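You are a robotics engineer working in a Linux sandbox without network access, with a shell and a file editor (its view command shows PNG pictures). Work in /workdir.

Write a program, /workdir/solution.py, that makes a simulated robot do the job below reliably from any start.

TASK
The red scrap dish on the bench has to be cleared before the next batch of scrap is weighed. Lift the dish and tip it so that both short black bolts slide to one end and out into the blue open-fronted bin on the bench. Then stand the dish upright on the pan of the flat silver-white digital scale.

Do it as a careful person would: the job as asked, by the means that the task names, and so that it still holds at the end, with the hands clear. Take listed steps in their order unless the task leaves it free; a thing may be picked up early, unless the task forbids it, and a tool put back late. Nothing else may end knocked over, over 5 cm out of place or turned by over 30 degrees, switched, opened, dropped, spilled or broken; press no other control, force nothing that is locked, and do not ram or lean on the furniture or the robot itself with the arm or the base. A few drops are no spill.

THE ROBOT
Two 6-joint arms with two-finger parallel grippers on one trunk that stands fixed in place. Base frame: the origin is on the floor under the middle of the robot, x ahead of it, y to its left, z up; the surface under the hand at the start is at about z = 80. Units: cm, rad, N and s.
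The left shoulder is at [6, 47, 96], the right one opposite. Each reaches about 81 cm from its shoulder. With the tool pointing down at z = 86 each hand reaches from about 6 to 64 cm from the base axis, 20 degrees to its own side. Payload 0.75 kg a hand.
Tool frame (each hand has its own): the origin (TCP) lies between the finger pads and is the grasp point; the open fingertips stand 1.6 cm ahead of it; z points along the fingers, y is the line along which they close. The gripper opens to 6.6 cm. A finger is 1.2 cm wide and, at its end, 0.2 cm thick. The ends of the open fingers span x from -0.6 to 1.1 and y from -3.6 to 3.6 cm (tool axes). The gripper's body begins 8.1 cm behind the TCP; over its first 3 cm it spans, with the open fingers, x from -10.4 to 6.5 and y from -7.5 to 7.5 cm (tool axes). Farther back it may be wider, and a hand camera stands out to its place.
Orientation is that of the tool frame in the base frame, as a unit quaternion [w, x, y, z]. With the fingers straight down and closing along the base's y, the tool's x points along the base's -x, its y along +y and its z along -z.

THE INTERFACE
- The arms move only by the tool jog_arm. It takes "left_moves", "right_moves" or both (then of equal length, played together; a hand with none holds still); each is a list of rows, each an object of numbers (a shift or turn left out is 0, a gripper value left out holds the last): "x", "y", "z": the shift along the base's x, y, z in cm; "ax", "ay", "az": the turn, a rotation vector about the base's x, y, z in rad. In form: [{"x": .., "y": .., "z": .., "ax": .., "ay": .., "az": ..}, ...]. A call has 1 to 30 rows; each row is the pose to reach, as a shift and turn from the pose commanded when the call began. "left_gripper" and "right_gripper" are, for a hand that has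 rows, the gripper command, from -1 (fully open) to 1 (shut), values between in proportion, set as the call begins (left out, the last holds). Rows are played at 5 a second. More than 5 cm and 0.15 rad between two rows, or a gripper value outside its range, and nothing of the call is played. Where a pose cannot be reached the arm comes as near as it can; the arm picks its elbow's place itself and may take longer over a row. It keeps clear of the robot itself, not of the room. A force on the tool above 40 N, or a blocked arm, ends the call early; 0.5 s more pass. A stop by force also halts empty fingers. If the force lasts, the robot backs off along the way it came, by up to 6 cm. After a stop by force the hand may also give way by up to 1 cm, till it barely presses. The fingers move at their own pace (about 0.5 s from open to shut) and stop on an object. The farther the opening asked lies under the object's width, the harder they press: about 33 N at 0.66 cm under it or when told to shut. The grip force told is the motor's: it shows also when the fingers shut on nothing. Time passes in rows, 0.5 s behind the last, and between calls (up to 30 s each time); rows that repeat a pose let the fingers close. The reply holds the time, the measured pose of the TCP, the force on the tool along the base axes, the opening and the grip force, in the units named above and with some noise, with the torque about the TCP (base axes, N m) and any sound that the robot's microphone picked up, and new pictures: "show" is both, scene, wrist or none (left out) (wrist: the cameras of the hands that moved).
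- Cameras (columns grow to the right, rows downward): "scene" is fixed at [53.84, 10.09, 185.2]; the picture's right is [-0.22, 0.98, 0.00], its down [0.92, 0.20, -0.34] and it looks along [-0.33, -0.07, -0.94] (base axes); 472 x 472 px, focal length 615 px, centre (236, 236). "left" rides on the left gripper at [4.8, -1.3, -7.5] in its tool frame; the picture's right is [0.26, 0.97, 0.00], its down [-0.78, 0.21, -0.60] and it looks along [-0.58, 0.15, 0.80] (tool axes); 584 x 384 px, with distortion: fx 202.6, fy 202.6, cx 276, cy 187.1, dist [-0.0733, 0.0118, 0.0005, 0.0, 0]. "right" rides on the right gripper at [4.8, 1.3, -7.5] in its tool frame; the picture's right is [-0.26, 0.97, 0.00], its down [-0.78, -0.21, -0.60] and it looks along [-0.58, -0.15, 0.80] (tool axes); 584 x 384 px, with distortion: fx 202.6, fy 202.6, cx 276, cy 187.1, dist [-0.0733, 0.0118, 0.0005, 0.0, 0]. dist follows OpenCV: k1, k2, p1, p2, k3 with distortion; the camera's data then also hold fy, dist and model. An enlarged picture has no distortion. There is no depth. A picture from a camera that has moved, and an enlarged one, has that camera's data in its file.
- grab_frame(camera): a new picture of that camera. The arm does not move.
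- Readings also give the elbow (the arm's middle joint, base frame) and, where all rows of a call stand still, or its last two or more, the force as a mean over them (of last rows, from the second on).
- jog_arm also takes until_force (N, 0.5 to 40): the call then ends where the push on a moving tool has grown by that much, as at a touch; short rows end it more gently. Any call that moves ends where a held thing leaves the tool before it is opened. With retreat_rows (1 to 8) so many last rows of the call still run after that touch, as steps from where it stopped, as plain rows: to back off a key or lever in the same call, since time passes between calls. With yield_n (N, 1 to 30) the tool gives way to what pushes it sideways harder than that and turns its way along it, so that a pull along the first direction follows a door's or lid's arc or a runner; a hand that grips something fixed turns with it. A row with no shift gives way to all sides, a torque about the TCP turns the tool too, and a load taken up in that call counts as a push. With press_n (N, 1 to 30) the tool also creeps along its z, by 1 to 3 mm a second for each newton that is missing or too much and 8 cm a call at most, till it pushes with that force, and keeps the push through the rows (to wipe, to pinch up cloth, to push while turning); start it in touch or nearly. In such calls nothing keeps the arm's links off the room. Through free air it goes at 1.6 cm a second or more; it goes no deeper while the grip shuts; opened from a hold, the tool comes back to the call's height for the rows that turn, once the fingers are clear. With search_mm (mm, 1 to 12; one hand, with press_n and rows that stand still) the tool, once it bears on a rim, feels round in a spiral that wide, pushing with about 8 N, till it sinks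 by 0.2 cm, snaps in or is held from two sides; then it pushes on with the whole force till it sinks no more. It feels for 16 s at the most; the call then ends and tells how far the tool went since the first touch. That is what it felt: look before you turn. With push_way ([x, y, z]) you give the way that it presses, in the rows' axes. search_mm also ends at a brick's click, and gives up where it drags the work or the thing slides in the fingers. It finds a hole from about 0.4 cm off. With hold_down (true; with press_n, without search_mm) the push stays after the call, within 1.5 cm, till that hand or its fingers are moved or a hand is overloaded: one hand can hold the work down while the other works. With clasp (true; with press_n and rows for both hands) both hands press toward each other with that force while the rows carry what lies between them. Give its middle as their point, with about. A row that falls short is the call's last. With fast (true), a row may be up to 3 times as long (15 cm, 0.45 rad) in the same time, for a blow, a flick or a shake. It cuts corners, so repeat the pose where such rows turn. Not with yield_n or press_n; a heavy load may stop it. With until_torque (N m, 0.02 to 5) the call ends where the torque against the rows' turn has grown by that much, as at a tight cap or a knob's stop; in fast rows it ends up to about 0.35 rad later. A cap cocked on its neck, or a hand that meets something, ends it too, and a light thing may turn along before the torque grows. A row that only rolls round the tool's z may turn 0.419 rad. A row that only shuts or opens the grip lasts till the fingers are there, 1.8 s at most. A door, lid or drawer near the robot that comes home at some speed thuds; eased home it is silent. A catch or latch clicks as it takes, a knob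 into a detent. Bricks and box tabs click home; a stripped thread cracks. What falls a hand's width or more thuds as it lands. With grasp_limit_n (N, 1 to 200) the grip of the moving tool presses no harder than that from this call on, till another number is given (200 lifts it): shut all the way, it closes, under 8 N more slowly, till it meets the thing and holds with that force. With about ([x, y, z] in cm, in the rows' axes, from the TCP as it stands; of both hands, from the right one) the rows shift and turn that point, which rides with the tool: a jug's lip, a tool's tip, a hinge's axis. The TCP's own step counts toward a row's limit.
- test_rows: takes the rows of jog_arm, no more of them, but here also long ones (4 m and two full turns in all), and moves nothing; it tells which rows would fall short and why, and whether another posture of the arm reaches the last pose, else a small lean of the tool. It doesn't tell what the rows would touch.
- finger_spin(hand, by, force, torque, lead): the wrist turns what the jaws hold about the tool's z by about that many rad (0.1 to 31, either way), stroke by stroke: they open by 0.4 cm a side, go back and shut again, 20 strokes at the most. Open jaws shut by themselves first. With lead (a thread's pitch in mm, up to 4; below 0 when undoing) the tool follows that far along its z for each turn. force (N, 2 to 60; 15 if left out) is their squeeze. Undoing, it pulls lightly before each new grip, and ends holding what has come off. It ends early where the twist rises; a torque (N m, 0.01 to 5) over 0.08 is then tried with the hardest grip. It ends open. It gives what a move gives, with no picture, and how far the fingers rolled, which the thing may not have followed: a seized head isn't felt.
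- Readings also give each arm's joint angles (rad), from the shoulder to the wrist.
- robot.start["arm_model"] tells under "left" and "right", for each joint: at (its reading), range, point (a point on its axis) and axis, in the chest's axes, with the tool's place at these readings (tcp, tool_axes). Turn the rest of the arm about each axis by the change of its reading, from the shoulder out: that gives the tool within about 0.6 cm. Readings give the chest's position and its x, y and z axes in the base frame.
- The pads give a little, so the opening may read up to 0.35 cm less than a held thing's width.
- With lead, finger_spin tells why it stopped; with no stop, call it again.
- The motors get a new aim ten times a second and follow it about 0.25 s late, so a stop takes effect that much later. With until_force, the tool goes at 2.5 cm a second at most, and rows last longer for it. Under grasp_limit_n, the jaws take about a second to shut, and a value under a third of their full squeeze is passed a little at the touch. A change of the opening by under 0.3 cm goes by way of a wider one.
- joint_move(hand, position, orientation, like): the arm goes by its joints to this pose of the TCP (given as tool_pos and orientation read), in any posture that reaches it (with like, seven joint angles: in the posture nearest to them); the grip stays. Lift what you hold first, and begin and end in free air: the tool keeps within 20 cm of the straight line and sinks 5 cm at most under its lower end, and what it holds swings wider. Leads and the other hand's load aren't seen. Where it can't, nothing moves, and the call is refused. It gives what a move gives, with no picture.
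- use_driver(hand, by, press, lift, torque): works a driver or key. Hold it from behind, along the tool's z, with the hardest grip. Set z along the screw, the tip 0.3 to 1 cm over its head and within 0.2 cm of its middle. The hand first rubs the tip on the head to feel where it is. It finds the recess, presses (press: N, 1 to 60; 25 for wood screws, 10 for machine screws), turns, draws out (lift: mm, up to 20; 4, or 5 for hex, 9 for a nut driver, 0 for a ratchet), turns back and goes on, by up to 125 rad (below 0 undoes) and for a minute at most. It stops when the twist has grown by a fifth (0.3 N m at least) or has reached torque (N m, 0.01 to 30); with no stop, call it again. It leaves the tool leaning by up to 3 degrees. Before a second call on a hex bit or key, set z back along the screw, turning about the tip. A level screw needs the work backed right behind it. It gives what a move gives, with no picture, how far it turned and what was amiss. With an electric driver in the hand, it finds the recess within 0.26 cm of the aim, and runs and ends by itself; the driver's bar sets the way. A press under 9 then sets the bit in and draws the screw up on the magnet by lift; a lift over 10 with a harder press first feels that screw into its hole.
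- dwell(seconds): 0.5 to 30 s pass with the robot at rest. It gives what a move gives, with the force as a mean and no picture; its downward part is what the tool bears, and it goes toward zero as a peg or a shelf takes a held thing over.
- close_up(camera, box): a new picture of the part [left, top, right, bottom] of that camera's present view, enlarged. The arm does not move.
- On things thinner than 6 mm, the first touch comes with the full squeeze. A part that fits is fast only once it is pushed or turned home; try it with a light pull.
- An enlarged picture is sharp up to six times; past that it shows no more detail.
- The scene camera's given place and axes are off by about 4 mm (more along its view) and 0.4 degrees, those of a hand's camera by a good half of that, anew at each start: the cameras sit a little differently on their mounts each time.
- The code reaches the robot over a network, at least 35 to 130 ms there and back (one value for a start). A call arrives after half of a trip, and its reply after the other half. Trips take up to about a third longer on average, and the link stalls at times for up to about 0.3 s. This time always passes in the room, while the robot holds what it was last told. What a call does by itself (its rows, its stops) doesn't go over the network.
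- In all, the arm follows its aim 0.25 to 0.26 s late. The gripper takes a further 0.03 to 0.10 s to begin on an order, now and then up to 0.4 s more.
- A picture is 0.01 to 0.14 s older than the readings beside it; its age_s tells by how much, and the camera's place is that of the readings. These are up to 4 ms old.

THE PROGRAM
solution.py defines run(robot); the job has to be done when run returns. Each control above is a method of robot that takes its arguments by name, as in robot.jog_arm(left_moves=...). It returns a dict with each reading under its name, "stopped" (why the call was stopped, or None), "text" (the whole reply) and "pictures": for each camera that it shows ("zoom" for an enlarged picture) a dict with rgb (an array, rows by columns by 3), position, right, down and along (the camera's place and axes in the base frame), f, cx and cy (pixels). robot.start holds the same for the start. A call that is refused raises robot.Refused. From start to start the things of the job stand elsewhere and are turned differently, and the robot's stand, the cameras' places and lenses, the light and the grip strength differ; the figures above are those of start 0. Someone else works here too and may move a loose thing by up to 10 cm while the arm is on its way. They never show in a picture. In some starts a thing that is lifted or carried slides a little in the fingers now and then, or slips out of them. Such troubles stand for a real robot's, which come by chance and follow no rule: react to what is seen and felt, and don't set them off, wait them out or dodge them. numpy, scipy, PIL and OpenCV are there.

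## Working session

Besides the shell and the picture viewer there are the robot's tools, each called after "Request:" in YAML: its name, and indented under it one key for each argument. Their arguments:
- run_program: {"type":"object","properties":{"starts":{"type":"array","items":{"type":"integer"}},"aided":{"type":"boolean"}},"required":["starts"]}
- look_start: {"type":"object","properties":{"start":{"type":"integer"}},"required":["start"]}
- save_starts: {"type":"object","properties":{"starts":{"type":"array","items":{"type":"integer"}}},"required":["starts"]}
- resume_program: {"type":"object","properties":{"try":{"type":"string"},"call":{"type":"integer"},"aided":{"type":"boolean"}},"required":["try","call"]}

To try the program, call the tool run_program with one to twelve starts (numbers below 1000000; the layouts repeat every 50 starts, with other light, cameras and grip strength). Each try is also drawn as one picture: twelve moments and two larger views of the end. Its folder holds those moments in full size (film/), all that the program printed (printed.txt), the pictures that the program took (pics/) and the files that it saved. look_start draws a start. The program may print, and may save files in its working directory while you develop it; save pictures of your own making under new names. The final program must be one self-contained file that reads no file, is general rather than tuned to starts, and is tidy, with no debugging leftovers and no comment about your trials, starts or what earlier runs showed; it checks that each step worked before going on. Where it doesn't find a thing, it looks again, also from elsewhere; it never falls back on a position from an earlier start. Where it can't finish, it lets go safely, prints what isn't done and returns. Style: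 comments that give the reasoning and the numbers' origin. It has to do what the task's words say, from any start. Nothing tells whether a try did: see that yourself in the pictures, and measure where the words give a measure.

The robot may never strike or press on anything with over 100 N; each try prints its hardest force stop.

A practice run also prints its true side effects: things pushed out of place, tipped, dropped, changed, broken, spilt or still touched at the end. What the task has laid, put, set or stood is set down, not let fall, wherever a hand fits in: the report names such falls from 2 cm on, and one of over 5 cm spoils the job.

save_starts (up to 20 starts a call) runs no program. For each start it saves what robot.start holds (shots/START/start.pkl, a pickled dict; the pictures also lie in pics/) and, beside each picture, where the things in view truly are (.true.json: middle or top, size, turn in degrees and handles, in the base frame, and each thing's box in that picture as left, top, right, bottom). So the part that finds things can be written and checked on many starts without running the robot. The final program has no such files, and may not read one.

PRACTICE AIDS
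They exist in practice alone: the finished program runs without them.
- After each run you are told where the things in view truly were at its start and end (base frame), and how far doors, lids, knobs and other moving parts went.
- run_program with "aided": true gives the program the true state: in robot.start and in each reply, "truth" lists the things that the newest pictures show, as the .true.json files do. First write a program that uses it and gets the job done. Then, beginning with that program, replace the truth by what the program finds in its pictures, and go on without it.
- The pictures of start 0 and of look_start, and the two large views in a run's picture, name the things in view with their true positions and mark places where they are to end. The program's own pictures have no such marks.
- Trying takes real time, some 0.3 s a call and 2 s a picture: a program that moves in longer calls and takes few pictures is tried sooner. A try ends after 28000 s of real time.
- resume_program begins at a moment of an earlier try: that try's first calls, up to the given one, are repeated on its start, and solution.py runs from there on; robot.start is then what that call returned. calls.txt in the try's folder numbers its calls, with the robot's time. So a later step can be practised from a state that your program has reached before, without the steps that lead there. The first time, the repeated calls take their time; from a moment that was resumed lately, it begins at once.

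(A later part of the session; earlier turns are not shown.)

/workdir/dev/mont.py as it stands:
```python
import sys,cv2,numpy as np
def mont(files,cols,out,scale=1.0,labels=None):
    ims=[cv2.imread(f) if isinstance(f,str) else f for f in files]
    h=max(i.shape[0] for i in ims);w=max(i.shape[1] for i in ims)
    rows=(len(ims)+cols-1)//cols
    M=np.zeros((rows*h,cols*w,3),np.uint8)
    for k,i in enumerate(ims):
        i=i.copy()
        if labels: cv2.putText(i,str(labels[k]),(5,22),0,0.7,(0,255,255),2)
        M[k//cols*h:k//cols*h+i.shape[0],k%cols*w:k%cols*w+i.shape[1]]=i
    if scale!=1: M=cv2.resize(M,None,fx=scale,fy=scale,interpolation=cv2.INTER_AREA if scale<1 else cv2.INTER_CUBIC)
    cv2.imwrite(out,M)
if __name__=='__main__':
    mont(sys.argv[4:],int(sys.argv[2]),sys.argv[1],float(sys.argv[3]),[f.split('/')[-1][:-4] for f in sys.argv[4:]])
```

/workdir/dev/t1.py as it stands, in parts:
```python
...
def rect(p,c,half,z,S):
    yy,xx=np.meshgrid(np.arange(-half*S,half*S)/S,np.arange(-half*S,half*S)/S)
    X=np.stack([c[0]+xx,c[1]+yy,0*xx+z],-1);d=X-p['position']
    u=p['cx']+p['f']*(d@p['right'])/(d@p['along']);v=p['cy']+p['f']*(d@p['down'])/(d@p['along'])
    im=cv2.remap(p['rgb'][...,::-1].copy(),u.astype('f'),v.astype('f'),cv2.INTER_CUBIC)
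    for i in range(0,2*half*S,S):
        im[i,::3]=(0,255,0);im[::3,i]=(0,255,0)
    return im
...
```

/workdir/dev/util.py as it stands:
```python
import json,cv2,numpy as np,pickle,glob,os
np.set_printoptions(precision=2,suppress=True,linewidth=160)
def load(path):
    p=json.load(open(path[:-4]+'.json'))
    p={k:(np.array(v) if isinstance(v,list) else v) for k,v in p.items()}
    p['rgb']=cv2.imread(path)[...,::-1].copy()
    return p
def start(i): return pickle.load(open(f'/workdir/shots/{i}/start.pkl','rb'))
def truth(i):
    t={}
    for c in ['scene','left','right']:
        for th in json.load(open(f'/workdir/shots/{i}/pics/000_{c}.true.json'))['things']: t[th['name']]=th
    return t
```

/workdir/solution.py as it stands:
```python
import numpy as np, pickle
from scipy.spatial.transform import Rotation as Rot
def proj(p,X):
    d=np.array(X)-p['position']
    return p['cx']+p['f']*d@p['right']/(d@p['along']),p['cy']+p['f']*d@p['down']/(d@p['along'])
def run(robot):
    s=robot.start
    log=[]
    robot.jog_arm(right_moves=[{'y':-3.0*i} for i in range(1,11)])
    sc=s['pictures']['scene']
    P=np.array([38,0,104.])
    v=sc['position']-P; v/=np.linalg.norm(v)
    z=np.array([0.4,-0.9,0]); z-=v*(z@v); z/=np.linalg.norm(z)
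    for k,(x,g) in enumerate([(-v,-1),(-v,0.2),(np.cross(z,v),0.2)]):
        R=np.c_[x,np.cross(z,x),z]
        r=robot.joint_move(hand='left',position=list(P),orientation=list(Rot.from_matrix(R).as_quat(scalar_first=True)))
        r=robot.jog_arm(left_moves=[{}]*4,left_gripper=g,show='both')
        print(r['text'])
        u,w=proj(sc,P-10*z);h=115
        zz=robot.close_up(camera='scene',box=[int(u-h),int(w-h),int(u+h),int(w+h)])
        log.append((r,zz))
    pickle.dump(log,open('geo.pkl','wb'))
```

View /workdir/dev/m.png

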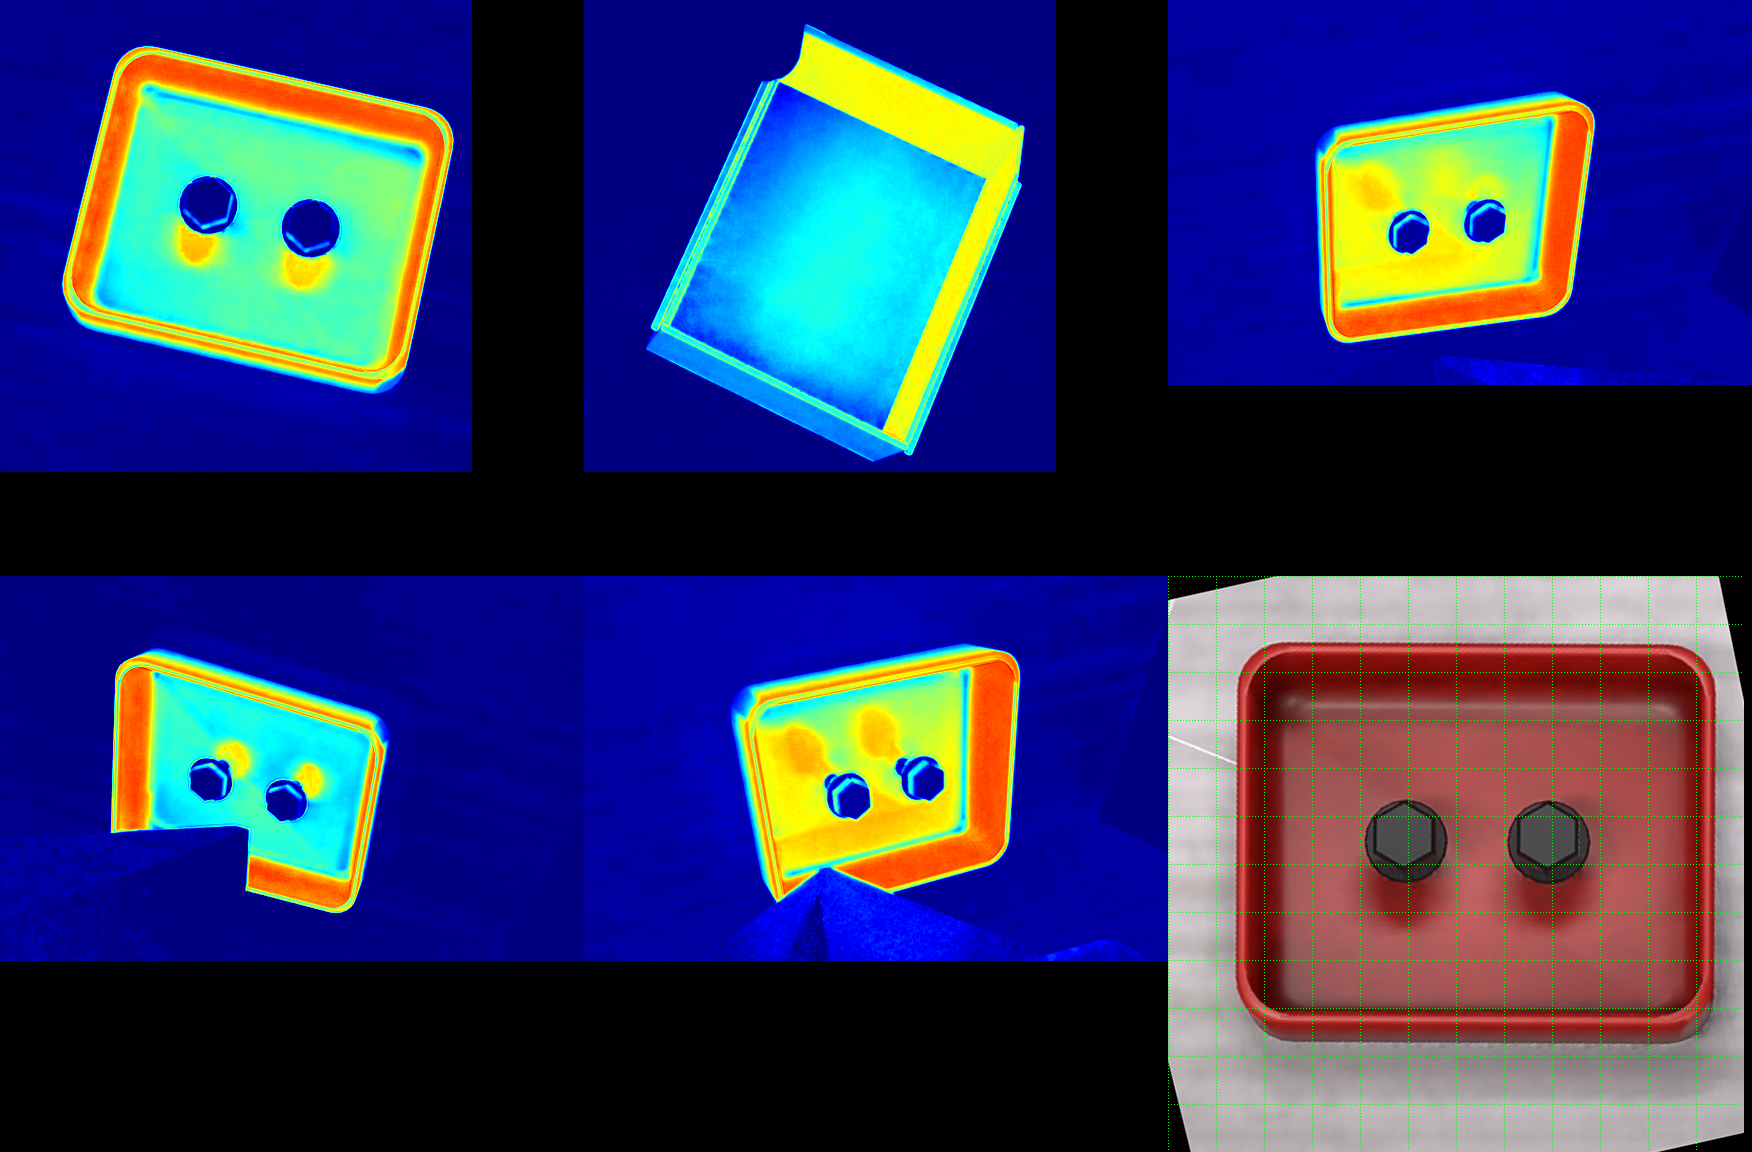

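```bash
cd /workdir; cat > dev/lib0.py <<'E'
import cv2
import numpy as np
from scipy.optimize import least_squares
from scipy.spatial.transform import Rotation

X, Y, Z = np.eye(3)
def turn(vector):
    return Rotation.from_rotvec(np.asarray(vector, float)).as_matrix()
def rotvec(matrix):
    return Rotation.from_matrix(matrix).as_rotvec()
def pose(position=(0, 0, 0), axes=np.eye(3)):
    T = np.eye(4); T[:3, :3], T[:3, 3] = axes, position
    return T
def apply(T, points):
    return np.asarray(points) @ T[:3, :3].T + T[:3, 3]
inv = np.linalg.inv

class View:
    def __init__(self, picture):
        self.rgb = picture['rgb']
        self.T = pose(picture['position'], Rotation.from_matrix(np.c_[picture['right'], picture['down'], picture['along']]).as_matrix())
        self.K = np.array([[picture['f'], 0, picture['cx']], [0, picture.get('fy', picture['f']), picture['cy']], [0, 0, 1.]])
        self.dist = np.array(picture.get('dist', np.zeros(5)), float)
    def pixels(self, points):
        c = apply(inv(self.T), points)
        n = c[..., :2] / np.maximum(c[..., 2:], 0.5)
        r2 = np.minimum((n ** 2).sum(-1, keepdims=True), 5)
        n = n * (1 + self.dist[0] * r2 + self.dist[1] * r2 ** 2)
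        return n * self.K.diagonal()[:2] + self.K[:2, 2]
    def flat(self, pixels):
        return cv2.undistortPointsIter(np.asarray(pixels, float).reshape(-1, 1, 2), self.K, self.dist, None, None, (3, 20, 1e-6)).reshape(-1, 2)
    def on_plane(self, pixels, z):
        n = self.flat(pixels)
        d = np.c_[n, np.ones(len(n))] @ self.T[:3, :3].T
        return self.T[:3, 3] + d * ((z - self.T[2, 3]) / d[:, 2:])

def rounded(hx, hy, r, z, n=5):
    a = np.concatenate([np.linspace(0, np.pi / 2, n) + k * np.pi / 2 for k in range(4)])
    sx, sy = np.repeat([1, -1, -1, 1], n), np.repeat([1, 1, -1, -1], n)
    return np.c_[sx * (hx - r) + r * np.cos(a), sy * (hy - r) + r * np.sin(a), np.full(4 * n, z)]
def dish_shape(inset=0.1, zb=0.4, zt=2.9, r=1.1):
    return np.vstack([rounded(5, 4, r, zt), rounded(4.88, 3.88, r - .12, 3.0), rounded(5 - inset, 4 - inset, r - inset, zb)])
DISH = dish_shape()

def redness(rgb):
    a = cv2.GaussianBlur(rgb.astype('f'), (0, 0), 0.8)
    return (a[..., 0] - a[..., 1:].max(-1)) / (a[..., 0] + 15)

def outline(view, mask):
    c = max(cv2.findContours(mask.astype('uint8'), cv2.RETR_EXTERNAL, cv2.CHAIN_APPROX_NONE)[0], key=cv2.contourArea)[:, 0]
    h, w = mask.shape
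    t = np.roll(c, -4, 0) - np.roll(c, 4, 0)
    nrm = np.c_[-t[:, 1], t[:, 0]] / (np.linalg.norm(t, axis=1, keepdims=True) + 1e-9)
    o = np.round(c + 4 * nrm).astype(int)
    ok = (o[:, 0] >= 0) & (o[:, 0] < w) & (o[:, 1] >= 0) & (o[:, 1] < h)
    o = np.clip(o, 0, [w - 1, h - 1])
    g = view.rgb.max(-1)
    ok &= g[o[:, 1], o[:, 0]] > 55
    s = max(1, len(c) // 240)
    return (c + 0.5 * nrm)[::s], ok[::s]

def hull_gap(view, shape, T, n):
    c = apply(inv(view.T) @ T, shape)
    p = c[:, :2] / np.maximum(c[:, 2:], 0.5)
    h = p[cv2.convexHull(p.astype('f'), returnPoints=False)[:, 0]]
    e = np.roll(h, -1, 0) - h
    nr = np.c_[e[:, 1], -e[:, 0]] / (np.linalg.norm(e, axis=1, keepdims=True) + 1e-12)
    return (n @ nr.T - (h * nr).sum(1)).max(1) * np.linalg.norm(T[:3, 3] - view.T[:3, 3])

def fit(view, shape, T0, n, ok, prior):
    def at(v): return pose(T0[:3, 3] + v[:3], turn(v[3:]) @ T0[:3, :3])
    def res(v):
        g = hull_gap(view, shape, at(v), n)
        g = np.where(ok, g, np.maximum(g, 0)) / 0.05
        g = np.sign(g) * np.sqrt(2 * (np.sqrt(1 + g * g) - 1))
        return np.r_[g, v / prior]
    r = least_squares(res, np.zeros(6), x_scale=[1, 1, 1, .2, .2, .2], diff_step=None, max_nfev=40)
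    T = at(r.x)
    return T, np.abs(hull_gap(view, shape, T, n)[ok])
E
cat > dev/t2.py <<'E'
import sys,time;sys.path.insert(0,'dev')
from util import *
from lib0 import *
T0=pose((35,5,80),turn(-Z*np.pi/2))
for sh in [dish_shape(),dish_shape(0.0,0.6),dish_shape(0.2,0.1),dish_shape(0.3,0.4)]:
  print()
  for n in ['001_zoom','004_zoom','005_zoom','009_zoom','000_right','000_left','008_right','010_left']:
    v=View(load(f'runs/003_start0/pics/{n}.png'))
    t=time.time()
    px,ok=outline(v,redness(v.rgb)>0.22)
    T,e=fit(v,sh,T0,v.flat(px),ok,np.array([5,5,5,.2,.2,.2]))
    cam=T0@inv(T)@v.T
    print(n,ok.mean().round(2),'dish',T[:3,3]-T0[:3,3],np.degrees(rotvec(T[:3,:3]@T0[:3,:3].T)),'camerr',cam[:3,3]-v.T[:3,3],'res',e.mean().round(3),round(time.time()-t,2))
E
python3 dev/t2.py
```

```text
001_zoom 1.0 dish [-0.51  0.46  0.46] [ 1.   -0.83 -0.44] camerr [ 1.98  1.52 -0.85] res 0.014 0.09
004_zoom 1.0 dish [ 0.29 -0.31  0.06] [ 0.8   1.66 -6.18] camerr [-0.47 -0.37 -0.27] res 0.023 0.08
005_zoom 0.78 dish [ 0.61 -1.91  0.71] [-0.23 -2.91 -1.96] camerr [1.14 1.28 0.02] res 0.02 0.07
009_zoom 0.87 dish [0.01 0.04 0.16] [ 0.32  4.58 -7.67] camerr [-0.69 -0.94 -0.73] res 0.024 0.08
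000_right 1.0 dish [ 0.1  -0.44  0.33] [-0.85  2.37 -6.36] camerr [-0.68 -1.44 -0.95] res 0.055 0.08
000_left 0.79 dish [ 0.54 -2.07  0.6 ] [-4.58 -1.74 -2.91] camerr [ 0.32 -1.9   0.41] res 0.064 0.08
008_right 0.86 dish [-0.09 -0.07  0.41] [-1.79  4.78 -7.76] camerr [-0.58 -1.69 -1.33] res 0.04 0.06
010_left 1.0 dish [ 0.14 -1.04  0.69] [ 1.9  -2.58 -1.9 ] camerr [ 0.79  1.9  -0.93] res 0.065 0.07

001_zoom 1.0 dish [-0.66  0.41  0.25] [ 0.06  2.13 -0.38] camerr [-3.28 -0.19  0.4 ] res 0.011 0.06
004_zoom 1.0 dish [ 0.4  -0.23 -0.2 ] [ 0.45  1.46 -6.25] camerr [-0.42 -0.72 -0.02] res 0.024 0.06
005_zoom 0.78 dish [ 0.72 -2.02  0.48] [-1.12 -2.6  -2.11] camerr [0.82 0.71 0.32] res 0.022 0.08
009_zoom 0.87 dish [0.09 0.1  0.05] [ 0.07  4.54 -7.63] camerr [-0.75 -1.12 -0.66] res 0.023 0.06
000_right 1.0 dish [ 0.21 -0.36  0.1 ] [-1.05  2.21 -6.43] camerr [-0.66 -1.68 -0.72] res 0.057 0.07
000_left 0.79 dish [ 0.68 -2.06  0.34] [-0.68 -2.48 -1.92] camerr [0.79 1.11 0.36] res 0.06 0.11
008_right 0.86 dish [-0.01  0.01  0.28] [-1.54  4.92 -7.68] camerr [-0.74 -1.67 -1.19] res 0.041 0.09
010_left 1.0 dish [ 0.23 -1.19  0.47] [ 1.03 -2.81 -2.12] camerr [ 0.79  1.52 -0.41] res 0.06 0.07

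001_zoom 1.0 dish [-0.41  0.46  0.58] [ 0.83 -2.75 -0.39] camerr [ 5.37  1.2  -1.7 ] res 0.018 0.1
004_zoom 1.0 dish [ 0.21 -0.39  0.25] [ 0.8   1.7  -6.16] camerr [-0.42 -0.29 -0.47] res 0.024 0.07
005_zoom 0.78 dish [ 0.54 -1.82  0.87] [ 0.57 -3.14 -1.79] camerr [ 1.39  1.8  -0.22] res 0.027 0.07
009_zoom 0.87 dish [-0.04 -0.01  0.23] [ 0.62  4.5  -7.68] camerr [-0.62 -0.77 -0.74] res 0.028 0.06
000_right 1.0 dish [ 0.03 -0.5   0.51] [-0.57  2.19 -6.29] camerr [-0.51 -1.15 -1.04] res 0.056 0.06
000_left 0.79 dish [ 0.49 -1.87  0.72] [ 1.15 -2.61 -1.65] camerr [ 1.08  2.28 -0.28] res 0.069 0.08
008_right 0.86 dish [-0.14 -0.11  0.47] [-1.71  4.73 -7.8 ] camerr [-0.51 -1.61 -1.38] res 0.042 0.1
010_left 1.0 dish [ 0.05 -0.93  0.87] [ 3.14 -2.22 -1.69] camerr [ 0.7   2.52 -1.54] res 0.079 0.09

001_zoom 1.0 dish [-0.07  0.73  1.88] [ 5.61 -3.49 -1.11] camerr [ 6.12  9.71 -4.16] res 0.039 0.1
004_zoom 1.0 dish [-0.05 -0.55  0.76] [ 1.06  2.62 -6.05] camerr [-0.83  0.06 -1.13] res 0.035 0.06
005_zoom 0.78 dish [ 0.26 -1.61  1.36] [ 1.97 -3.5  -1.62] camerr [ 1.9   2.61 -0.87] res 0.034 0.1
009_zoom 0.87 dish [-0.24 -0.2   0.55] [ 0.47  4.49 -7.85] camerr [-0.38 -0.63 -1.07] res 0.036 0.08
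000_right 1.0 dish [-0.23 -0.61  0.96] [ 1.5   4.07 -5.76] camerr [-1.7   0.44 -1.58] res 0.059 0.06
000_left 0.79 dish [ 0.23 -1.85  0.97] [-1.89  0.15 -2.86] camerr [-0.73 -0.19 -0.74] res 0.07 0.07
008_right 0.86 dish [-0.33 -0.27  0.72] [-0.61  5.06 -7.93] camerr [-0.47 -1.01 -1.48] res 0.046 0.06
010_left 1.0 dish [ 0.06 -0.77  1.02] [ 0.73 -4.27 -1.37] camerr [ 2.02  1.03 -0.73] res 0.065 0.07
```

```bash
cd /workdir; sed -i 's/def dish_shape(inset=0.1, zb=0.4/def dish_shape(inset=0.02, zb=0.5/' dev/lib0.py; cat > dev/lib1.py <<'E'

def wrap(a):
    return (a + np.pi) % (2 * np.pi) - np.pi

class Kin:
    def __init__(self, start, side):
        m = start['arm_model'][side]
        p = np.array(m['point']) + start['chest position']
        self.shoulder = p[1]
        self.upper = np.linalg.norm(p[3] - p[1]); self.fore = np.linalg.norm(p[5] - p[3])
        self.hand = np.linalg.norm(np.array(m['tcp']) - m['point'][5])
        self.bend = np.arctan2(np.linalg.norm((p[3] - p[1])[:2]) * np.sign(m['at'][1] + 0.196), (p[3] - p[1])[2]) - m['at'][1]
        self.s = np.sign(m['axis'][0][2])
        self.range = np.array(m['range'])[[0, 1, 3, 4, 5, 6]]
    def solve(self, T, near):
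        w = T[:3, 3] - self.hand * T[:3, 2] - self.shoulder
        d = np.linalg.norm(w)
        if not 8 < d < self.upper + self.fore - 0.05: return None
        az = np.arctan2(w[1], w[0])
        lift = np.arctan2(np.hypot(w[0], w[1]), w[2])
        a = np.arccos((self.upper ** 2 + d * d - self.fore ** 2) / (2 * self.upper * d))
        b = np.arccos((self.fore ** 2 + d * d - self.upper ** 2) / (2 * self.fore * d))
        q2 = lift - a - self.bend; q4 = lift + b - q2
        M = (turn(Z * az) @ turn(Y * (lift + b))).T @ T[:3, :3]
        q6 = np.arccos(np.clip(M[2, 2], -1, 1)); q5 = np.arctan2(M[1, 2], M[0, 2]); q7 = np.arctan2(M[2, 1], -M[2, 0])
        c = [np.array([self.s * az, q2, q4, self.s * q5, q6, self.s * q7]),
             np.array([self.s * az, q2, q4, wrap(self.s * q5 + np.pi), -q6, wrap(self.s * q7 + np.pi)])]
        return min(c, key=lambda q: np.abs(wrap(q - near)).sum())
    def margin(self, q):
        return np.minimum(q - self.range[:, 0], self.range[:, 1] - q).min()

def between(A, B, step=2.5, angle=0.1):
    d = B[:3, 3] - A[:3, 3]; r = rotvec(B[:3, :3] @ A[:3, :3].T)
    n = max(1, int(np.ceil(max(np.linalg.norm(d) / step, np.linalg.norm(r) / angle))))
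    return [pose(A[:3, 3] + d * k / n, turn(r * k / n) @ A[:3, :3]) for k in range(1, n + 1)]

class Arm:
    def __init__(self, robot, side):
        self.robot, self.side = robot, side
        self.kin = Kin(robot.start, side)
        self.r = robot.start
    @property
    def T(self):
        return pose(self.r[self.side + '_tool_pos'], Rotation.from_quat(self.r[self.side + '_orientation'], scalar_first=True).as_matrix())
    @property
    def q(self):
        return np.array(self.r[self.side + '_joint angles'])[[0, 1, 3, 4, 5, 6]]
    def follow(self, path, grip=None, show=None, **kw):
        base = self.T
        for i in range(0, len(path), 30):
            rows = [dict(zip(('x', 'y', 'z', 'ax', 'ay', 'az'), map(float, np.r_[T[:3, 3] - base[:3, 3], rotvec(T[:3, :3] @ base[:3, :3].T)]))) for T in path[i:i + 30]]
            a = {self.side + '_moves': rows, **kw}
            if grip is not None: a[self.side + '_gripper'] = float(1 - grip / 3.3)
            if show and i + 30 >= len(path): a['show'] = show
            self.r = self.robot.jog_arm(**a)
            if self.r['stopped']:
                print('STOP', self.r['stopped']); break
            base = path[min(i + 30, len(path)) - 1]
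        return self.r
    def go(self, T, step=2.5, **kw):
        return self.follow(between(self.T, T, step), **kw)

def grasp_in_dish(end, side, along, lean, flip=False, h=2.6):
    u = X * end
    z = -Z * np.cos(lean) + u * np.sin(lean); x = (u * np.cos(lean) + Z * np.sin(lean)) * (-1 if flip else 1)
    return pose(u * along + Y * side * 3.85 + Z * h, np.c_[x, np.cross(z, x), z])

def tipped(end, lip, psi, phi):
    R = turn(Z * psi) @ turn(Y * phi) @ turn(Z * (0 if end > 0 else np.pi))
    return pose(lip - R @ [5 * end, 0, 3], R)
E
cat > dev/t3.py <<'E'
import sys,time;sys.path.insert(0,'dev')
from util import *
exec(open('dev/lib0.py').read()+open('dev/lib1.py').read())
for st in [0,12,13,19]:
  s=start(st);k=Kin(s,'left');t=truth(st)
  D=pose(np.array(t['scrap dish']['centre'])-[0,0,1.5],turn(-Z*np.pi/2))
  B=np.array(t['reject bin']['centre']);print(st,B,k.bend)
  for flip in [False,True]:
    G=grasp_in_dish(1,-1,-2,np.radians(20),flip)
    q0=k.solve(D@G,np.array(s['left_joint angles'])[[0,1,3,4,5,6]]);print(' grasp',flip,q0)
    for psi in range(-180,180,30):
        q=np.array([0.7,0,1.5,0,1.5,0]);qs=[]
        for phi in range(0,131,5):
            T=tipped(1,np.r_[B[:2],89+3*max(0,np.cos(np.radians(phi)))],np.radians(psi),np.radians(phi))@G
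            q=k.solve(T,q)
            if q is None: break
            qs.append(q)
        if q is None: continue
        qs=np.array(qs)
        m=min(k.margin(q) for q in qs);j=np.abs(np.diff(qs,axis=0)).max()
        if m>0 and j<0.6: print('   ',psi,'margin %.2f jump %.2f'%(m,j),qs[0],qs[-1],'wrist',T[:3,3]-20*T[:3,2])
E
python3 dev/t3.py
```

```text
0 [33.1 24.4 83.7] 0.19581068322044562
 grasp False [0.92 0.45 1.81 0.36 0.63 2.23]
    -150 margin 0.19 jump 0.12 [0.32 0.22 1.82 0.27 1.35 0.75] [ 1.4   0.64  2.21 -1.33  2.    2.84] wrist [11.27 16.24 87.78]
    60 margin 0.11 jump 0.10 [ 1.    0.35  1.63 -0.32  1.34 -1.  ] [ 0.11  0.79  1.76  1.43  2.09 -2.52] wrist [47.93 42.38 87.78]
    90 margin 0.21 jump 0.14 [ 0.87  0.49  1.4  -0.22  1.52 -0.66] [-0.01  0.64  2.22  1.66  1.91 -2.84] wrist [36.95 47.39 87.78]
 grasp True [ 0.92  0.45  1.81  0.36  0.63 -0.91]
    -180 margin 0.26 jump 0.20 [ 0.43  0.4   1.55  0.14  1.52 -2.74] [ 1.35  0.59  2.63 -1.76  1.94  0.08] wrist [10.11 28.25 87.78]
    -150 margin 0.19 jump 0.12 [ 0.32  0.22  1.82  0.27  1.35 -2.39] [ 1.4   0.64  2.21 -1.33  2.   -0.3 ] wrist [11.27 16.24 87.78]
    60 margin 0.11 jump 0.10 [ 1.    0.35  1.63 -0.32  1.34  2.15] [0.11 0.79 1.76 1.43 2.09 0.62] wrist [47.93 42.38 87.78]
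    90 margin 0.29 jump 0.14 [ 0.87  0.49  1.4  -0.22  1.52  2.48] [-0.01  0.64  2.22  1.66  1.91  0.3 ] wrist [36.95 47.39 87.78]
    120 margin 0.23 jump 0.27 [ 0.72  0.55  1.3  -0.11  1.63  2.82] [ 0.04  0.59  2.64  2.11  1.97 -0.08] wrist [24.94 46.23 87.78]
12 [41.9 33.8 83.7] 0.19607852636924822
 grasp False [0.92 0.45 1.81 0.36 0.63 2.23]
    -150 margin 0.05 jump 0.16 [0.06 0.43 1.5  0.19 1.51 0.55] [ 0.99  0.59  2.42 -1.68  1.91  3.01] wrist [20.07 25.64 87.78]
    -120 margin 0.12 jump 0.10 [-0.02  0.23  1.8   0.31  1.3   0.92] [ 0.98  0.72  1.96 -1.32  2.08  2.66] wrist [27.07 15.82 87.78]
    90 margin 0.21 jump 0.10 [ 0.6   0.5   1.39 -0.29  1.47 -0.91] [-0.24  0.77  1.82  1.56  1.99 -2.55] wrist [45.75 56.79 87.78]
    120 margin 0.15 jump 0.17 [ 0.47  0.63  1.16 -0.19  1.65 -0.57] [-0.3   0.62  2.29  1.87  1.86 -2.91] wrist [33.74 55.63 87.78]
 grasp True [ 0.92  0.45  1.81  0.36  0.63 -0.91]
    -180 margin 0.09 jump 0.46 [ 0.19  0.58  1.23  0.06  1.67 -2.96] [ 0.63  0.61  2.74 -2.46  2.08  0.14] wrist [18.91 37.65 87.78]
    -150 margin 0.29 jump 0.16 [ 0.06  0.43  1.5   0.19  1.51 -2.59] [ 0.99  0.59  2.42 -1.68  1.91 -0.14] wrist [20.07 25.64 87.78]
    -120 margin 0.12 jump 0.10 [-0.02  0.23  1.8   0.31  1.3  -2.22] [ 0.98  0.72  1.96 -1.32  2.08 -0.48] wrist [27.07 15.82 87.78]
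    90 margin 0.21 jump 0.10 [ 0.6   0.5   1.39 -0.29  1.47  2.23] [-0.24  0.77  1.82  1.56  1.99  0.59] wrist [45.75 56.79 87.78]
    120 margin 0.34 jump 0.17 [ 0.47  0.63  1.16 -0.19  1.65  2.57] [-0.3   0.62  2.29  1.87  1.86  0.23] wrist [33.74 55.63 87.78]
    150 margin 0.11 jump 0.45 [ 0.33  0.66  1.1  -0.07  1.72  2.94] [-0.09  0.59  2.67  2.5   2.02 -0.08] wrist [23.92 48.63 87.78]
13 [29.3 31.4 83.7] 0.19595253385542627
 grasp False [0.99 0.56 1.61 0.3  0.7  2.36]
    -120 margin 0.02 jump 0.12 [ 0.06 -0.14  2.28  0.34  1.18  0.95] [ 1.32  0.68  2.08 -0.92  2.18  2.82] wrist [14.47 13.42 87.78]
    60 margin 0.06 jump 0.10 [ 0.98  0.12  1.97 -0.33  1.23 -0.97] [-0.06  0.73  1.94  1.2   2.14 -2.67] wrist [44.13 49.38 87.78]
    90 margin 0.13 jump 0.13 [ 0.83  0.25  1.78 -0.24  1.38 -0.67] [-0.26  0.61  2.33  1.38  1.97 -2.93] wrist [33.15 54.39 87.78]
 grasp True [ 0.99  0.56  1.61  0.3   0.7  -0.78]
    -180 margin 0.16 jump 0.22 [ 0.31  0.22  1.83  0.1   1.43 -2.87] [ 1.54  0.69  2.86 -1.45  1.9   0.43] wrist [ 6.31 35.25 87.78]
    -150 margin 0.25 jump 0.14 [ 0.16  0.07  2.04  0.22  1.32 -2.54] [ 1.51  0.59  2.48 -1.14  1.95 -0.07] wrist [ 7.47 23.24 87.78]
    -120 margin 0.02 jump 0.12 [ 0.06 -0.14  2.28  0.34  1.18 -2.19] [ 1.32  0.68  2.08 -0.92  2.18 -0.32] wrist [14.47 13.42 87.78]
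    60 margin 0.06 jump 0.10 [ 0.98  0.12  1.97 -0.33  1.23  2.17] [-0.06  0.73  1.94  1.2   2.14  0.47] wrist [44.13 49.38 87.78]
    90 margin 0.23 jump 0.13 [ 0.83  0.25  1.78 -0.24  1.38  2.47] [-0.26  0.61  2.33  1.38  1.97  0.21] wrist [33.15 54.39 87.78]
    120 margin 0.26 jump 0.21 [ 0.65  0.31  1.68 -0.13  1.47  2.78] [-0.39  0.61  2.72  1.64  1.94 -0.2 ] wrist [21.14 53.23 87.78]
19 [42.9 15.7 83.7] 0.19601071677498771
 grasp False [0.99 0.56 1.61 0.3  0.7  2.36]
    -180 margin 0.17 jump 0.20 [0.5  0.94 0.58 0.17 1.92 0.53] [ 1.1   0.63  2.23 -2.11  1.78  2.89] wrist [19.91 19.55 87.78]
    -150 margin 0.25 jump 0.10 [0.42 0.62 1.18 0.28 1.56 0.91] [ 1.21  0.8   1.76 -1.64  1.95  2.51] wrist [21.07  7.54 87.78]
    60 margin 0.16 jump 0.09 [ 0.94  0.83  0.79 -0.32  1.66 -1.17] [ 0.25  1.06  1.13  1.71  1.99 -2.12] wrist [57.73 33.68 87.78]
 grasp True [ 0.99  0.56  1.61  0.3   0.7  -0.78]
    -180 margin 0.28 jump 0.20 [ 0.5   0.94  0.58  0.17  1.92 -2.61] [ 1.1   0.63  2.23 -2.11  1.78 -0.25] wrist [19.91 19.55 87.78]
    -150 margin 0.25 jump 0.10 [ 0.42  0.62  1.18  0.28  1.56 -2.23] [ 1.21  0.8   1.76 -1.64  1.95 -0.63] wrist [21.07  7.54 87.78]
    60 margin 0.16 jump 0.09 [ 0.94  0.83  0.79 -0.32  1.66  1.98] [0.25 1.06 1.13 1.71 1.99 1.02] wrist [57.73 33.68 87.78]
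```

```bash
cd /workdir; cat > dev/exp1.py <<'E'

def things(r, name):
    return [t for t in r['truth'] if t['name'] == name]
def tell(r, tag):
    print(tag, r.get('left_tool_pos'), r.get('left_contact_force'), r.get('left_gripper_width'), r.get('left_gripper_force'), r.get('left_joint angles'), [l for l in r['text'].split('\n') if 'sound' in l or 'hear' in l])
    print('     ', [(t['centre'], t['yaw'], t['tilt']) for n in ('scrap dish', 'short reject bolt') for t in things(r, n)])
def see_dish(view, T0):
    px, ok = outline(view, redness(view.rgb) > 0.22)
    T, e = fit(view, DISH, T0, view.flat(px), ok, np.array([5, 5, 5, .2, .2, .2]))
    return T, e.mean(), ok.mean()
def zoom(robot, v, P, half):
    u, w = v.pixels(np.array(P)); h = half * v.K[0, 0] / np.linalg.norm(P - v.T[:3, 3])
    return robot.close_up(camera='scene', box=[int(max(0, u - h)), int(max(0, w - h)), int(min(471, u + h)), int(min(471, w + h))])
def run(robot):
    np.set_printoptions(precision=2, suppress=True, linewidth=160)
    s = robot.start
    sc = View(s['pictures']['scene'])
    L, R = Arm(robot, 'left'), Arm(robot, 'right')
    d = things(s, 'scrap dish')[0]; b = np.array(things(s, 'reject bin')[0]['centre'])
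    D = pose(np.array(d['centre']) - [0, 0, 1.5], turn(Z * np.radians(d['yaw'])))
    R.go(pose([28, -35, 112], R.T[:3, :3]), step=4)
    G = grasp_in_dish(1, -1, -2, np.radians(20))
    L.go(pose([0, 0, 8]) @ D @ G, grip=2.6, show='wrist')
    for up in (3, 3, 0):
        v = View(L.r['pictures']['left'])
        Ds, e, ok = see_dish(v, D)
        print('seen', Ds[:3, 3], np.degrees(rotvec(Ds[:3, :3] @ D[:3, :3].T)), e, ok, 'tool in dish', (inv(Ds) @ L.T)[:3, 3])
        L.go(pose([0, 0, up]) @ Ds @ G, step=1.5, show='wrist')
    v = View(L.r['pictures']['left'])
    Ds, e, ok = see_dish(v, D)
    print('tool in dish', (inv(Ds) @ L.T)[:3, 3], G[:3, 3], np.degrees(rotvec((inv(Ds) @ L.T @ inv(G))[:3, :3])))
    L.follow([L.T] * 4, grip=0, show='both'); tell(L.r, 'shut')
    Tg = L.T
    L.go(pose([0, 0, 10]) @ L.T, step=1.5, show='both'); tell(L.r, 'lifted')
    Ds, e, ok = see_dish(View(L.r['pictures']['left']), L.T @ inv(G))
    print('tool in dish', (inv(Ds) @ L.T)[:3, 3], G[:3, 3], np.degrees(rotvec((inv(Ds) @ L.T @ inv(G))[:3, :3])), e, ok)
    psi = np.radians(95)
    lip = np.r_[b[:2] - 1.5 * np.array([np.cos(psi), np.sin(psi)]), 93]
    A = L.T; B = tipped(1, lip, psi, 0) @ G
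    mid = tipped(1, np.r_[(A[:2, 3] + B[:2, 3]) / 2 - [7, 0], 93], np.radians(-175), 0) @ G
    L.follow(between(A, mid) + between(mid, B), show='both'); tell(L.r, 'over')
    path = [B]
    for phi in (30, 60, 80, 90, 100, 105, 110, 115, 120, 125, 130):
        lip[2] = 90 + 3 * max(0, np.cos(np.radians(phi)))
        T = tipped(1, lip, psi, np.radians(phi)) @ G
        path.append(T)
        L.go(T, show='both'); tell(L.r, phi)
        if phi in (90, 120): zoom(robot, sc, b + [0, 5, 5], 18)
    back = []
    for a, c in zip(path[::-1], path[-2::-1]): back += between(a, c)
    L.follow(back + between(B, mid) + between(mid, A), show='both'); tell(L.r, 'back')
    L.go(pose([0, 0, 1]) @ Tg, step=1.5, show='both'); tell(L.r, 'low')
    for i in range(6):
        L.go(pose([0, 0, -0.4]) @ L.T, show='wrist'); tell(L.r, 'down')
    L.follow([L.T] * 3, grip=2.6, show='wrist'); tell(L.r, 'open')
    L.go(pose([0, 0, 15]) @ L.T, show='both'); tell(L.r, 'end')
    zoom(robot, sc, b, 11)
E
cat dev/lib0.py dev/lib1.py dev/exp1.py > solution.py
```

```text
(no output)
```

Request:
run_program:
  starts: [0]
  aided: true

```text
start 0: the program ran to its end; ended at 56 s after 34 calls; force stops 0; side effects: none; picture: runs/005_start0/film.png
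truly, at the start (base frame, cm): scrap dish middle [35.0, 5.0, 81.5], turned -90.0 degrees; reject bin middle [33.1, 24.4, 83.7], turned -103.0 degrees; short reject bolt middle [35.0, 6.5, 81.6], turned -90.0 degrees; short reject bolt middle [35.0, 3.5, 81.6], turned -90.0 degrees; digital scale pan top [37.8, -17.0, 81.8], turned -90.0 degrees; digital scale middle [36.0, -17.0, 80.9], turned -90.0 degrees; digital scale tare button middle [27.4, -22.5, 81.9], slid to -0.0 (shut 0.0, open 0.2); left nest clamp middle [60.5, -6.9, 88.2], turned to 0.0 degrees (shut 0.0, open 100.0); alignment pin middle [54.5, 0.0, 82.7], turned -70.0 degrees; alignment pin middle [54.5, 3.5, 82.7], turned -90.0 degrees; flange bolt middle [54.5, 16.0, 82.6], turned -67.0 degrees; flange bolt middle [54.5, 11.5, 82.6], turned -44.0 degrees; flange bolt middle [54.5, 20.5, 82.6], turned -90.0 degrees; flange bolt middle [58.0, 16.0, 82.6], turned 2.0 degrees; flange bolt middle [58.0, 11.5, 82.6], turned 25.0 degrees; flange bolt middle [58.0, 20.5, 82.6], turned -21.0 degrees
truly, at the end (base frame, cm): scrap dish middle [35.4, 4.6, 81.5], turned -90.0 degrees; reject bin middle [33.1, 24.3, 83.7], turned -104.0 degrees; short reject bolt middle [33.8, 24.7, 81.2], turned 28.0 degrees; short reject bolt middle [36.5, 21.3, 81.7], turned -88.0 degrees; digital scale pan top [37.8, -17.0, 81.8], turned -90.0 degrees; flange bolt middle [54.5, 11.5, 82.6], turned -44.0 degrees; alignment pin middle [54.5, 3.5, 82.7], turned -90.0 degrees; alignment pin middle [54.5, 0.0, 82.7], turned -70.0 degrees; flange bolt middle [54.5, 16.0, 82.6], turned -67.0 degrees; digital scale middle [36.0, -17.0, 80.9], turned -90.0 degrees; flange bolt middle [54.5, 20.5, 82.6], turned -90.0 degrees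; flange bolt middle [58.0, 11.5, 82.6], turned 25.0 degrees; flange bolt middle [58.0, 16.0, 82.6], turned 2.0 degrees; bolt tray middle [58.0, 16.0, 81.8], turned -90.0 degrees; flange bolt middle [58.0, 20.5, 82.6], turned -21.0 degrees; digital scale tare button middle [27.4, -22.5, 81.9], slid to -0.0 (shut 0.0, open 0.2)
truly, parts that move: digital scale tare button slides from 0 (shut) to 2 (open) mm: -0 at the start, -0 to -0 on the way, -0 at the end; left nest clamp turns from 0 (shut) to 100 (open) degrees: 0 at the start, 0 to 0 on the way, 0 at the end; test bolt turns from 0 (shut) to 790 (open) degrees: 0 at the start, 0 to 0 on the way, 0 at the end
0, 180)]
125 [36.76, 26.94, 95.83] [-9.3, -0.5, 6.9] 0.18 33.1 [0.03, 0.513, 0.0, 2.318, 1.765, 1.785, -2.826] []
      [([34.0, 25.0, 96.0], -87.0, 129), ([33.8, 24.7, 81.2], 28.0, 73), ([36.5, 21.3, 81.7], -88.0, 180)]
130 [36.68, 27.44, 95.68] [-9.4, -0.4, 7.6] 0.18 33.4 [0.03, 0.578, 0.0, 2.306, 1.773, 1.876, -2.869] []
      [([33.9, 25.5, 95.9], -87.0, 133), ([33.8, 24.7, 81.2], 28.0, 73), ([36.5, 21.3, 81.7], -88.0, 180)]
back [31.37, 7.27, 88.64] [12.9, -14.6, -3.9] 0.18 33.5 [0.913, 0.367, 0.0, 1.696, 0.278, 0.881, 2.262] []
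      [([35.2, 5.9, 87.0], -92.0, 6), ([33.8, 24.7, 81.2], 28.0, 73), ([36.5, 21.3, 81.7], -88.0, 180)]
low [31.52, 6.13, 85.66] [2.7, -1.7, 5.9] 0.18 33.2 [0.929, 0.384, 0.0, 1.815, 0.361, 0.607, 2.18] []
      [([35.6, 4.7, 84.5], -90.0, 2), ([33.8, 24.7, 81.2], 28.0, 73), ([36.5, 21.3, 81.7], -88.0, 180)]
down [31.49, 6.14, 85.18] [2.4, -1.7, 5.9] 0.18 33.4 [0.929, 0.393, 0.0, 1.822, 0.37, 0.593, 2.169] []
      [([35.5, 4.7, 84.0], -90.0, 2), ([33.8, 24.7, 81.2], 28.0, 73), ([36.5, 21.3, 81.7], -88.0, 180)]
down [31.48, 6.14, 84.72] [3.8, -2.3, 6.2] 0.18 32.8 [0.93, 0.401, 0.0, 1.826, 0.377, 0.581, 2.162] []
      [([35.5, 4.6, 83.6], -90.0, 2), ([33.8, 24.7, 81.2], 28.0, 73), ([36.5, 21.3, 81.7], -88.0, 180)]
down [31.42, 6.18, 84.31] [2.5, -2.2, 6.0] 0.18 33.2 [0.93, 0.408, 0.0, 1.831, 0.382, 0.571, 2.154] []
      [([35.5, 4.7, 83.2], -90.0, 2), ([33.8, 24.7, 81.2], 28.0, 73), ([36.5, 21.3, 81.7], -88.0, 180)]
down [31.43, 6.15, 83.99] [2.0, -0.9, 5.3] 0.18 33.3 [0.93, 0.415, 0.0, 1.831, 0.387, 0.564, 2.15] []
      [([35.5, 4.7, 82.8], -90.0, 2), ([33.8, 24.7, 81.2], 28.0, 73), ([36.5, 21.3, 81.7], -88.0, 180)]
down [31.42, 6.17, 83.61] [2.5, -2.8, 6.6] 0.18 33.4 [0.93, 0.422, 0.0, 1.836, 0.396, 0.552, 2.14] []
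      [([35.5, 4.7, 82.5], -90.0, 2), ([33.8, 24.7, 81.2], 28.0, 73), ([36.5, 21.3, 81.7], -88.0, 180)]
down [31.41, 6.15, 83.17] [2.3, -1.2, 6.4] 0.18 33.5 [0.93, 0.433, 0.0, 1.836, 0.401, 0.543, 2.135] []
      [([35.5, 4.6, 82.0], -90.0, 2), ([33.8, 24.7, 81.2], 28.0, 73), ([36.5, 21.3, 81.7], -88.0, 180)]
open [31.32, 6.1, 83.13] [-0.7, 1.5, 5.2] 2.58 0.1 [0.93, 0.433, 0.0, 1.84, 0.414, 0.541, 2.115] []
      [([35.4, 4.6, 81.5], -90.0, 0), ([33.8, 24.7, 81.2], 28.0, 73), ([36.5, 21.3, 81.7], -88.0, 180)]
end [31.16, 6.25, 95.87] [0.2, -0.1, -9.8] 2.58 0.1 [0.93, 0.243, 0.0, 1.642, 0.258, 0.951, 2.323] []
      [([35.4, 4.6, 81.5], -90.0, 0), ([33.8, 24.7, 81.2], 28.0, 73), ([36.5, 21.3, 81.7], -88.0, 180)]
```

```bash
cd /workdir; head -42 runs/005_start0/printed.txt; ls runs/005_start0/pics/*.png | xargs -n1 basename | tr '\n' ' '
```

```text
seen [35.49  4.07 80.41] [-0.86 -3.12 -2.47] 0.29958337401265334 0.8838174273858921 tool in dish [-2.81 -4.08 11.1 ]
seen [35.26  4.17 80.32] [-1.29 -2.41 -2.71] 0.4879631981782729 0.7586206896551724 tool in dish [-1.89 -3.5   5.67]
seen [35.23  4.14 80.33] [-1.9  -2.42 -2.97] 0.6018922386204023 0.8016997167138811 tool in dish [-1.78 -3.68  5.48]
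tool in dish [-4.44 -3.06 -1.1 ] [-2.   -3.85  2.6 ] [31.59 -0.45 -1.18]
shut [31.29, 6.4, 82.71] [2.8, -4.6, 8.2] 0.18 33.1 [0.923, 0.449, 0.0, 1.82, 0.4, 0.581, 2.135] []
      [([35.3, 4.9, 81.5], -90.0, 0), ([35.3, 6.4, 81.6], -92.0, 0), ([35.2, 3.4, 81.6], -91.0, 0)]
lifted [31.07, 6.79, 90.35] [-0.6, 0.5, -10.6] 0.18 33.2 [0.923, 0.319, 0.0, 1.716, 0.284, 0.85, 2.279] []
      [([35.0, 5.4, 88.9], -91.0, 3), ([35.0, 6.9, 89.1], -92.0, 3), ([34.9, 3.9, 89.0], -91.0, 3)]
tool in dish [-2.25 -4.02  2.71] [-2.   -3.85  2.6 ] [-1.32 -2.21 -0.33] 0.12603215598088832 0.4777327935222672
over [38.12, 15.94, 93.83] [10.8, -11.3, 2.8] 0.18 32.7 [0.853, 0.611, 0.0, 1.131, -0.197, 1.77, -0.627] []
      [([34.0, 18.0, 93.2], 99.0, 5), ([34.3, 16.5, 93.3], 97.0, 5), ([33.9, 19.5, 93.5], 98.0, 5)]
30 [37.58, 16.85, 95.27] [13.4, -13.1, 0.8] 0.18 33.1 [0.714, 0.236, 0.0, 1.632, 0.117, 1.168, -0.813] []
      [([33.6, 18.0, 93.4], 99.0, 30), ([34.3, 18.8, 92.6], -133.0, 121), ([34.1, 21.0, 91.4], -142.0, 119)]
60 [37.4, 19.55, 97.56] [14.4, -7.2, -0.4] 0.18 32.9 [0.447, 0.023, 0.0, 2.002, 0.806, 0.89, -1.487] []
      [([33.6, 19.1, 95.7], 103.0, 63), ([34.4, 19.3, 94.6], -118.0, 153), ([34.2, 20.5, 92.4], -126.0, 152)]
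80 [37.2, 21.58, 98.43] [2.8, -2.5, 3.0] 0.18 32.9 [0.269, 0.01, 0.0, 2.196, 1.326, 0.991, -2.056] []
      [([33.8, 20.2, 97.0], 112.0, 84), ([34.7, 20.1, 95.9], -114.0, 174), ([34.7, 20.4, 93.5], -122.0, 174)]
90 [37.07, 22.81, 97.3] [1.4, -1.5, 5.3] 0.18 32.9 [0.183, 0.093, 0.0, 2.267, 1.51, 1.138, -2.304] []
      [([33.8, 21.2, 96.3], -116.0, 94), ([34.7, 20.9, 95.2], -114.0, 176), ([34.7, 20.8, 92.8], -122.0, 176)]
100 [36.95, 24.02, 96.95] [2.0, -2.1, 5.3] 0.18 32.9 [0.115, 0.183, 0.0, 2.311, 1.623, 1.306, -2.48] []
      [([33.8, 22.2, 96.3], -95.0, 103), ([34.8, 21.8, 95.3], -115.0, 166), ([34.8, 21.2, 92.9], -123.0, 166)]
105 [36.97, 24.61, 96.9] [3.2, -2.1, 4.7] 0.18 33.0 [0.087, 0.241, 0.0, 2.325, 1.676, 1.403, -2.569] []
      [([34.0, 22.7, 96.4], -91.0, 109), ([34.9, 22.7, 95.4], -117.0, 153), ([35.0, 21.6, 93.1], -125.0, 154)]
110 [36.97, 25.27, 96.75] [3.6, -2.1, 4.9] 0.18 33.1 [0.063, 0.3, 0.0, 2.327, 1.698, 1.497, -2.627] ['heard: thud']
      [([34.0, 23.4, 96.4], -91.0, 114), ([33.8, 24.7, 81.2], 30.0, 73), ([36.5, 21.3, 81.7], -88.0, 180)]
115 [36.72, 25.81, 96.51] [4.2, -1.7, 5.2] 0.18 33.2 [0.047, 0.367, 0.0, 2.337, 1.731, 1.593, -2.71] []
      [([33.9, 23.9, 96.3], -88.0, 119), ([33.8, 24.7, 81.2], 28.0, 73), ([36.5, 21.3, 81.7], -88.0, 180)]
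120 [36.49, 26.34, 96.09] [-8.7, -0.8, 6.2] 0.18 33.4 [0.037, 0.438, 0.0, 2.339, 1.745, 1.688, -2.766] []
      [([33.6, 24.4, 96.1], -89.0, 124), ([33.8, 24.7, 81.2], 28.0, 73), ([36.5, 21.3, 81.7], -88.0, 180)]
125 [36.76, 26.94, 95.83] [-9.3, -0.5, 6.9] 0.18 33.1 [0.03, 0.513, 0.0, 2.318, 1.765, 1.785, -2.826] []
      [([34.0, 25.0, 96.0], -87.0, 129), ([33.8, 24.7, 81.2], 28.0, 73), ([36.5, 21.3, 81.7], -88.0, 180)]
130 [36.68, 27.44, 95.68] [-9.4, -0.4, 7.6] 0.18 33.4 [0.03, 0.578, 0.0, 2.306, 1.773, 1.876, -2.869] []
      [([33.9, 25.5, 95.9], -87.0, 133), ([33.8, 24.7, 81.2], 28.0, 73), ([36.5, 21.3, 81.7], -88.0, 180)]
back [31.37, 7.27, 88.64] [12.9, -14.6, -3.9] 0.18 33.5 [0.913, 0.367, 0.0, 1.696, 0.278, 0.881, 2.262] []
      [([35.2, 5.9, 87.0], -92.0, 6), ([33.8, 24.7, 81.2], 28.0, 73), ([36.5, 21.3, 81.7], -88.0, 180)]
low [31.52, 6.13, 85.66] [2.7, -1.7, 5.9] 0.18 33.2 [0.929, 0.384, 0.0, 1.815, 0.361, 0.607, 2.18] []
      [([35.6, 4.7, 84.5], -90.0, 2), ([33.8, 24.7, 81.2], 28.0, 73), ([36.5, 21.3, 81.7], -88.0, 180)]
down [31.49, 6.14, 85.18] [2.4, -1.7, 5.9] 0.18 33.4 [0.929, 0.393, 0.0, 1.822, 0.37, 0.593, 2.169] []
      [([35.5, 4.7, 84.0], -90.0, 2), ([33.8, 24.7, 81.2], 28.0, 73), ([36.5, 21.3, 81.7], -88.0, 180)]
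down [31.48, 6.14, 84.72] [3.8, -2.3, 6.2] 0.18 32.8 [0.93, 0.401, 0.0, 1.826, 0.377, 0.581, 2.162] []
      [([35.5, 4.6, 83.6], -90.0, 2), ([33.8, 24.7, 81.2], 28.0, 73), ([36.5, 21.3, 81.7], -88.0, 180)]
down [31.42, 6.18, 84.31] [2.5, -2.2, 6.0] 0.18 33.2 [0.93, 0.408, 0.0, 1.831, 0.382, 0.571, 2.154] []
000_left.png 000_right.png 000_scene.png 002_left.png 004_left.png 005_left.png 006_left.png 007_left.png 007_scene.png 008_left.png 008_scene.png 011_left.png 011_scene.png 012_left.png 012_scene.png 013_left.png 013_scene.png 014_left.png 014_scene.png 015_left.png 015_scene.png 016_zoom.png 017_left.png 017_scene.png 018_left.png 018_scene.png 019_left.png 019_scene.png 020_left.png 020_scene.png 021_left.png 021_scene.png 022_zoom.png 023_left.png 023_scene.png 024_left.png 024_scene.png 027_left.png 027_scene.png 028_left.png 028_scene.png 029_left.png 030_left.png 031_left.png 032_left.png 033_left.png 034_left.png 035_left.png 037_left.png 037_scene.png 038_zoom.png 
```

```bash
cd /workdir; P=runs/005_start0/pics; python3 dev/mont.py dev/m.png 3 0.85 $P/002_left.png $P/004_left.png $P/006_left.png $P/008_left.png $P/015_left.png $P/021_left.png $P/016_zoom.png $P/022_zoom.png $P/038_zoom.png
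```

```text
(no output)
```

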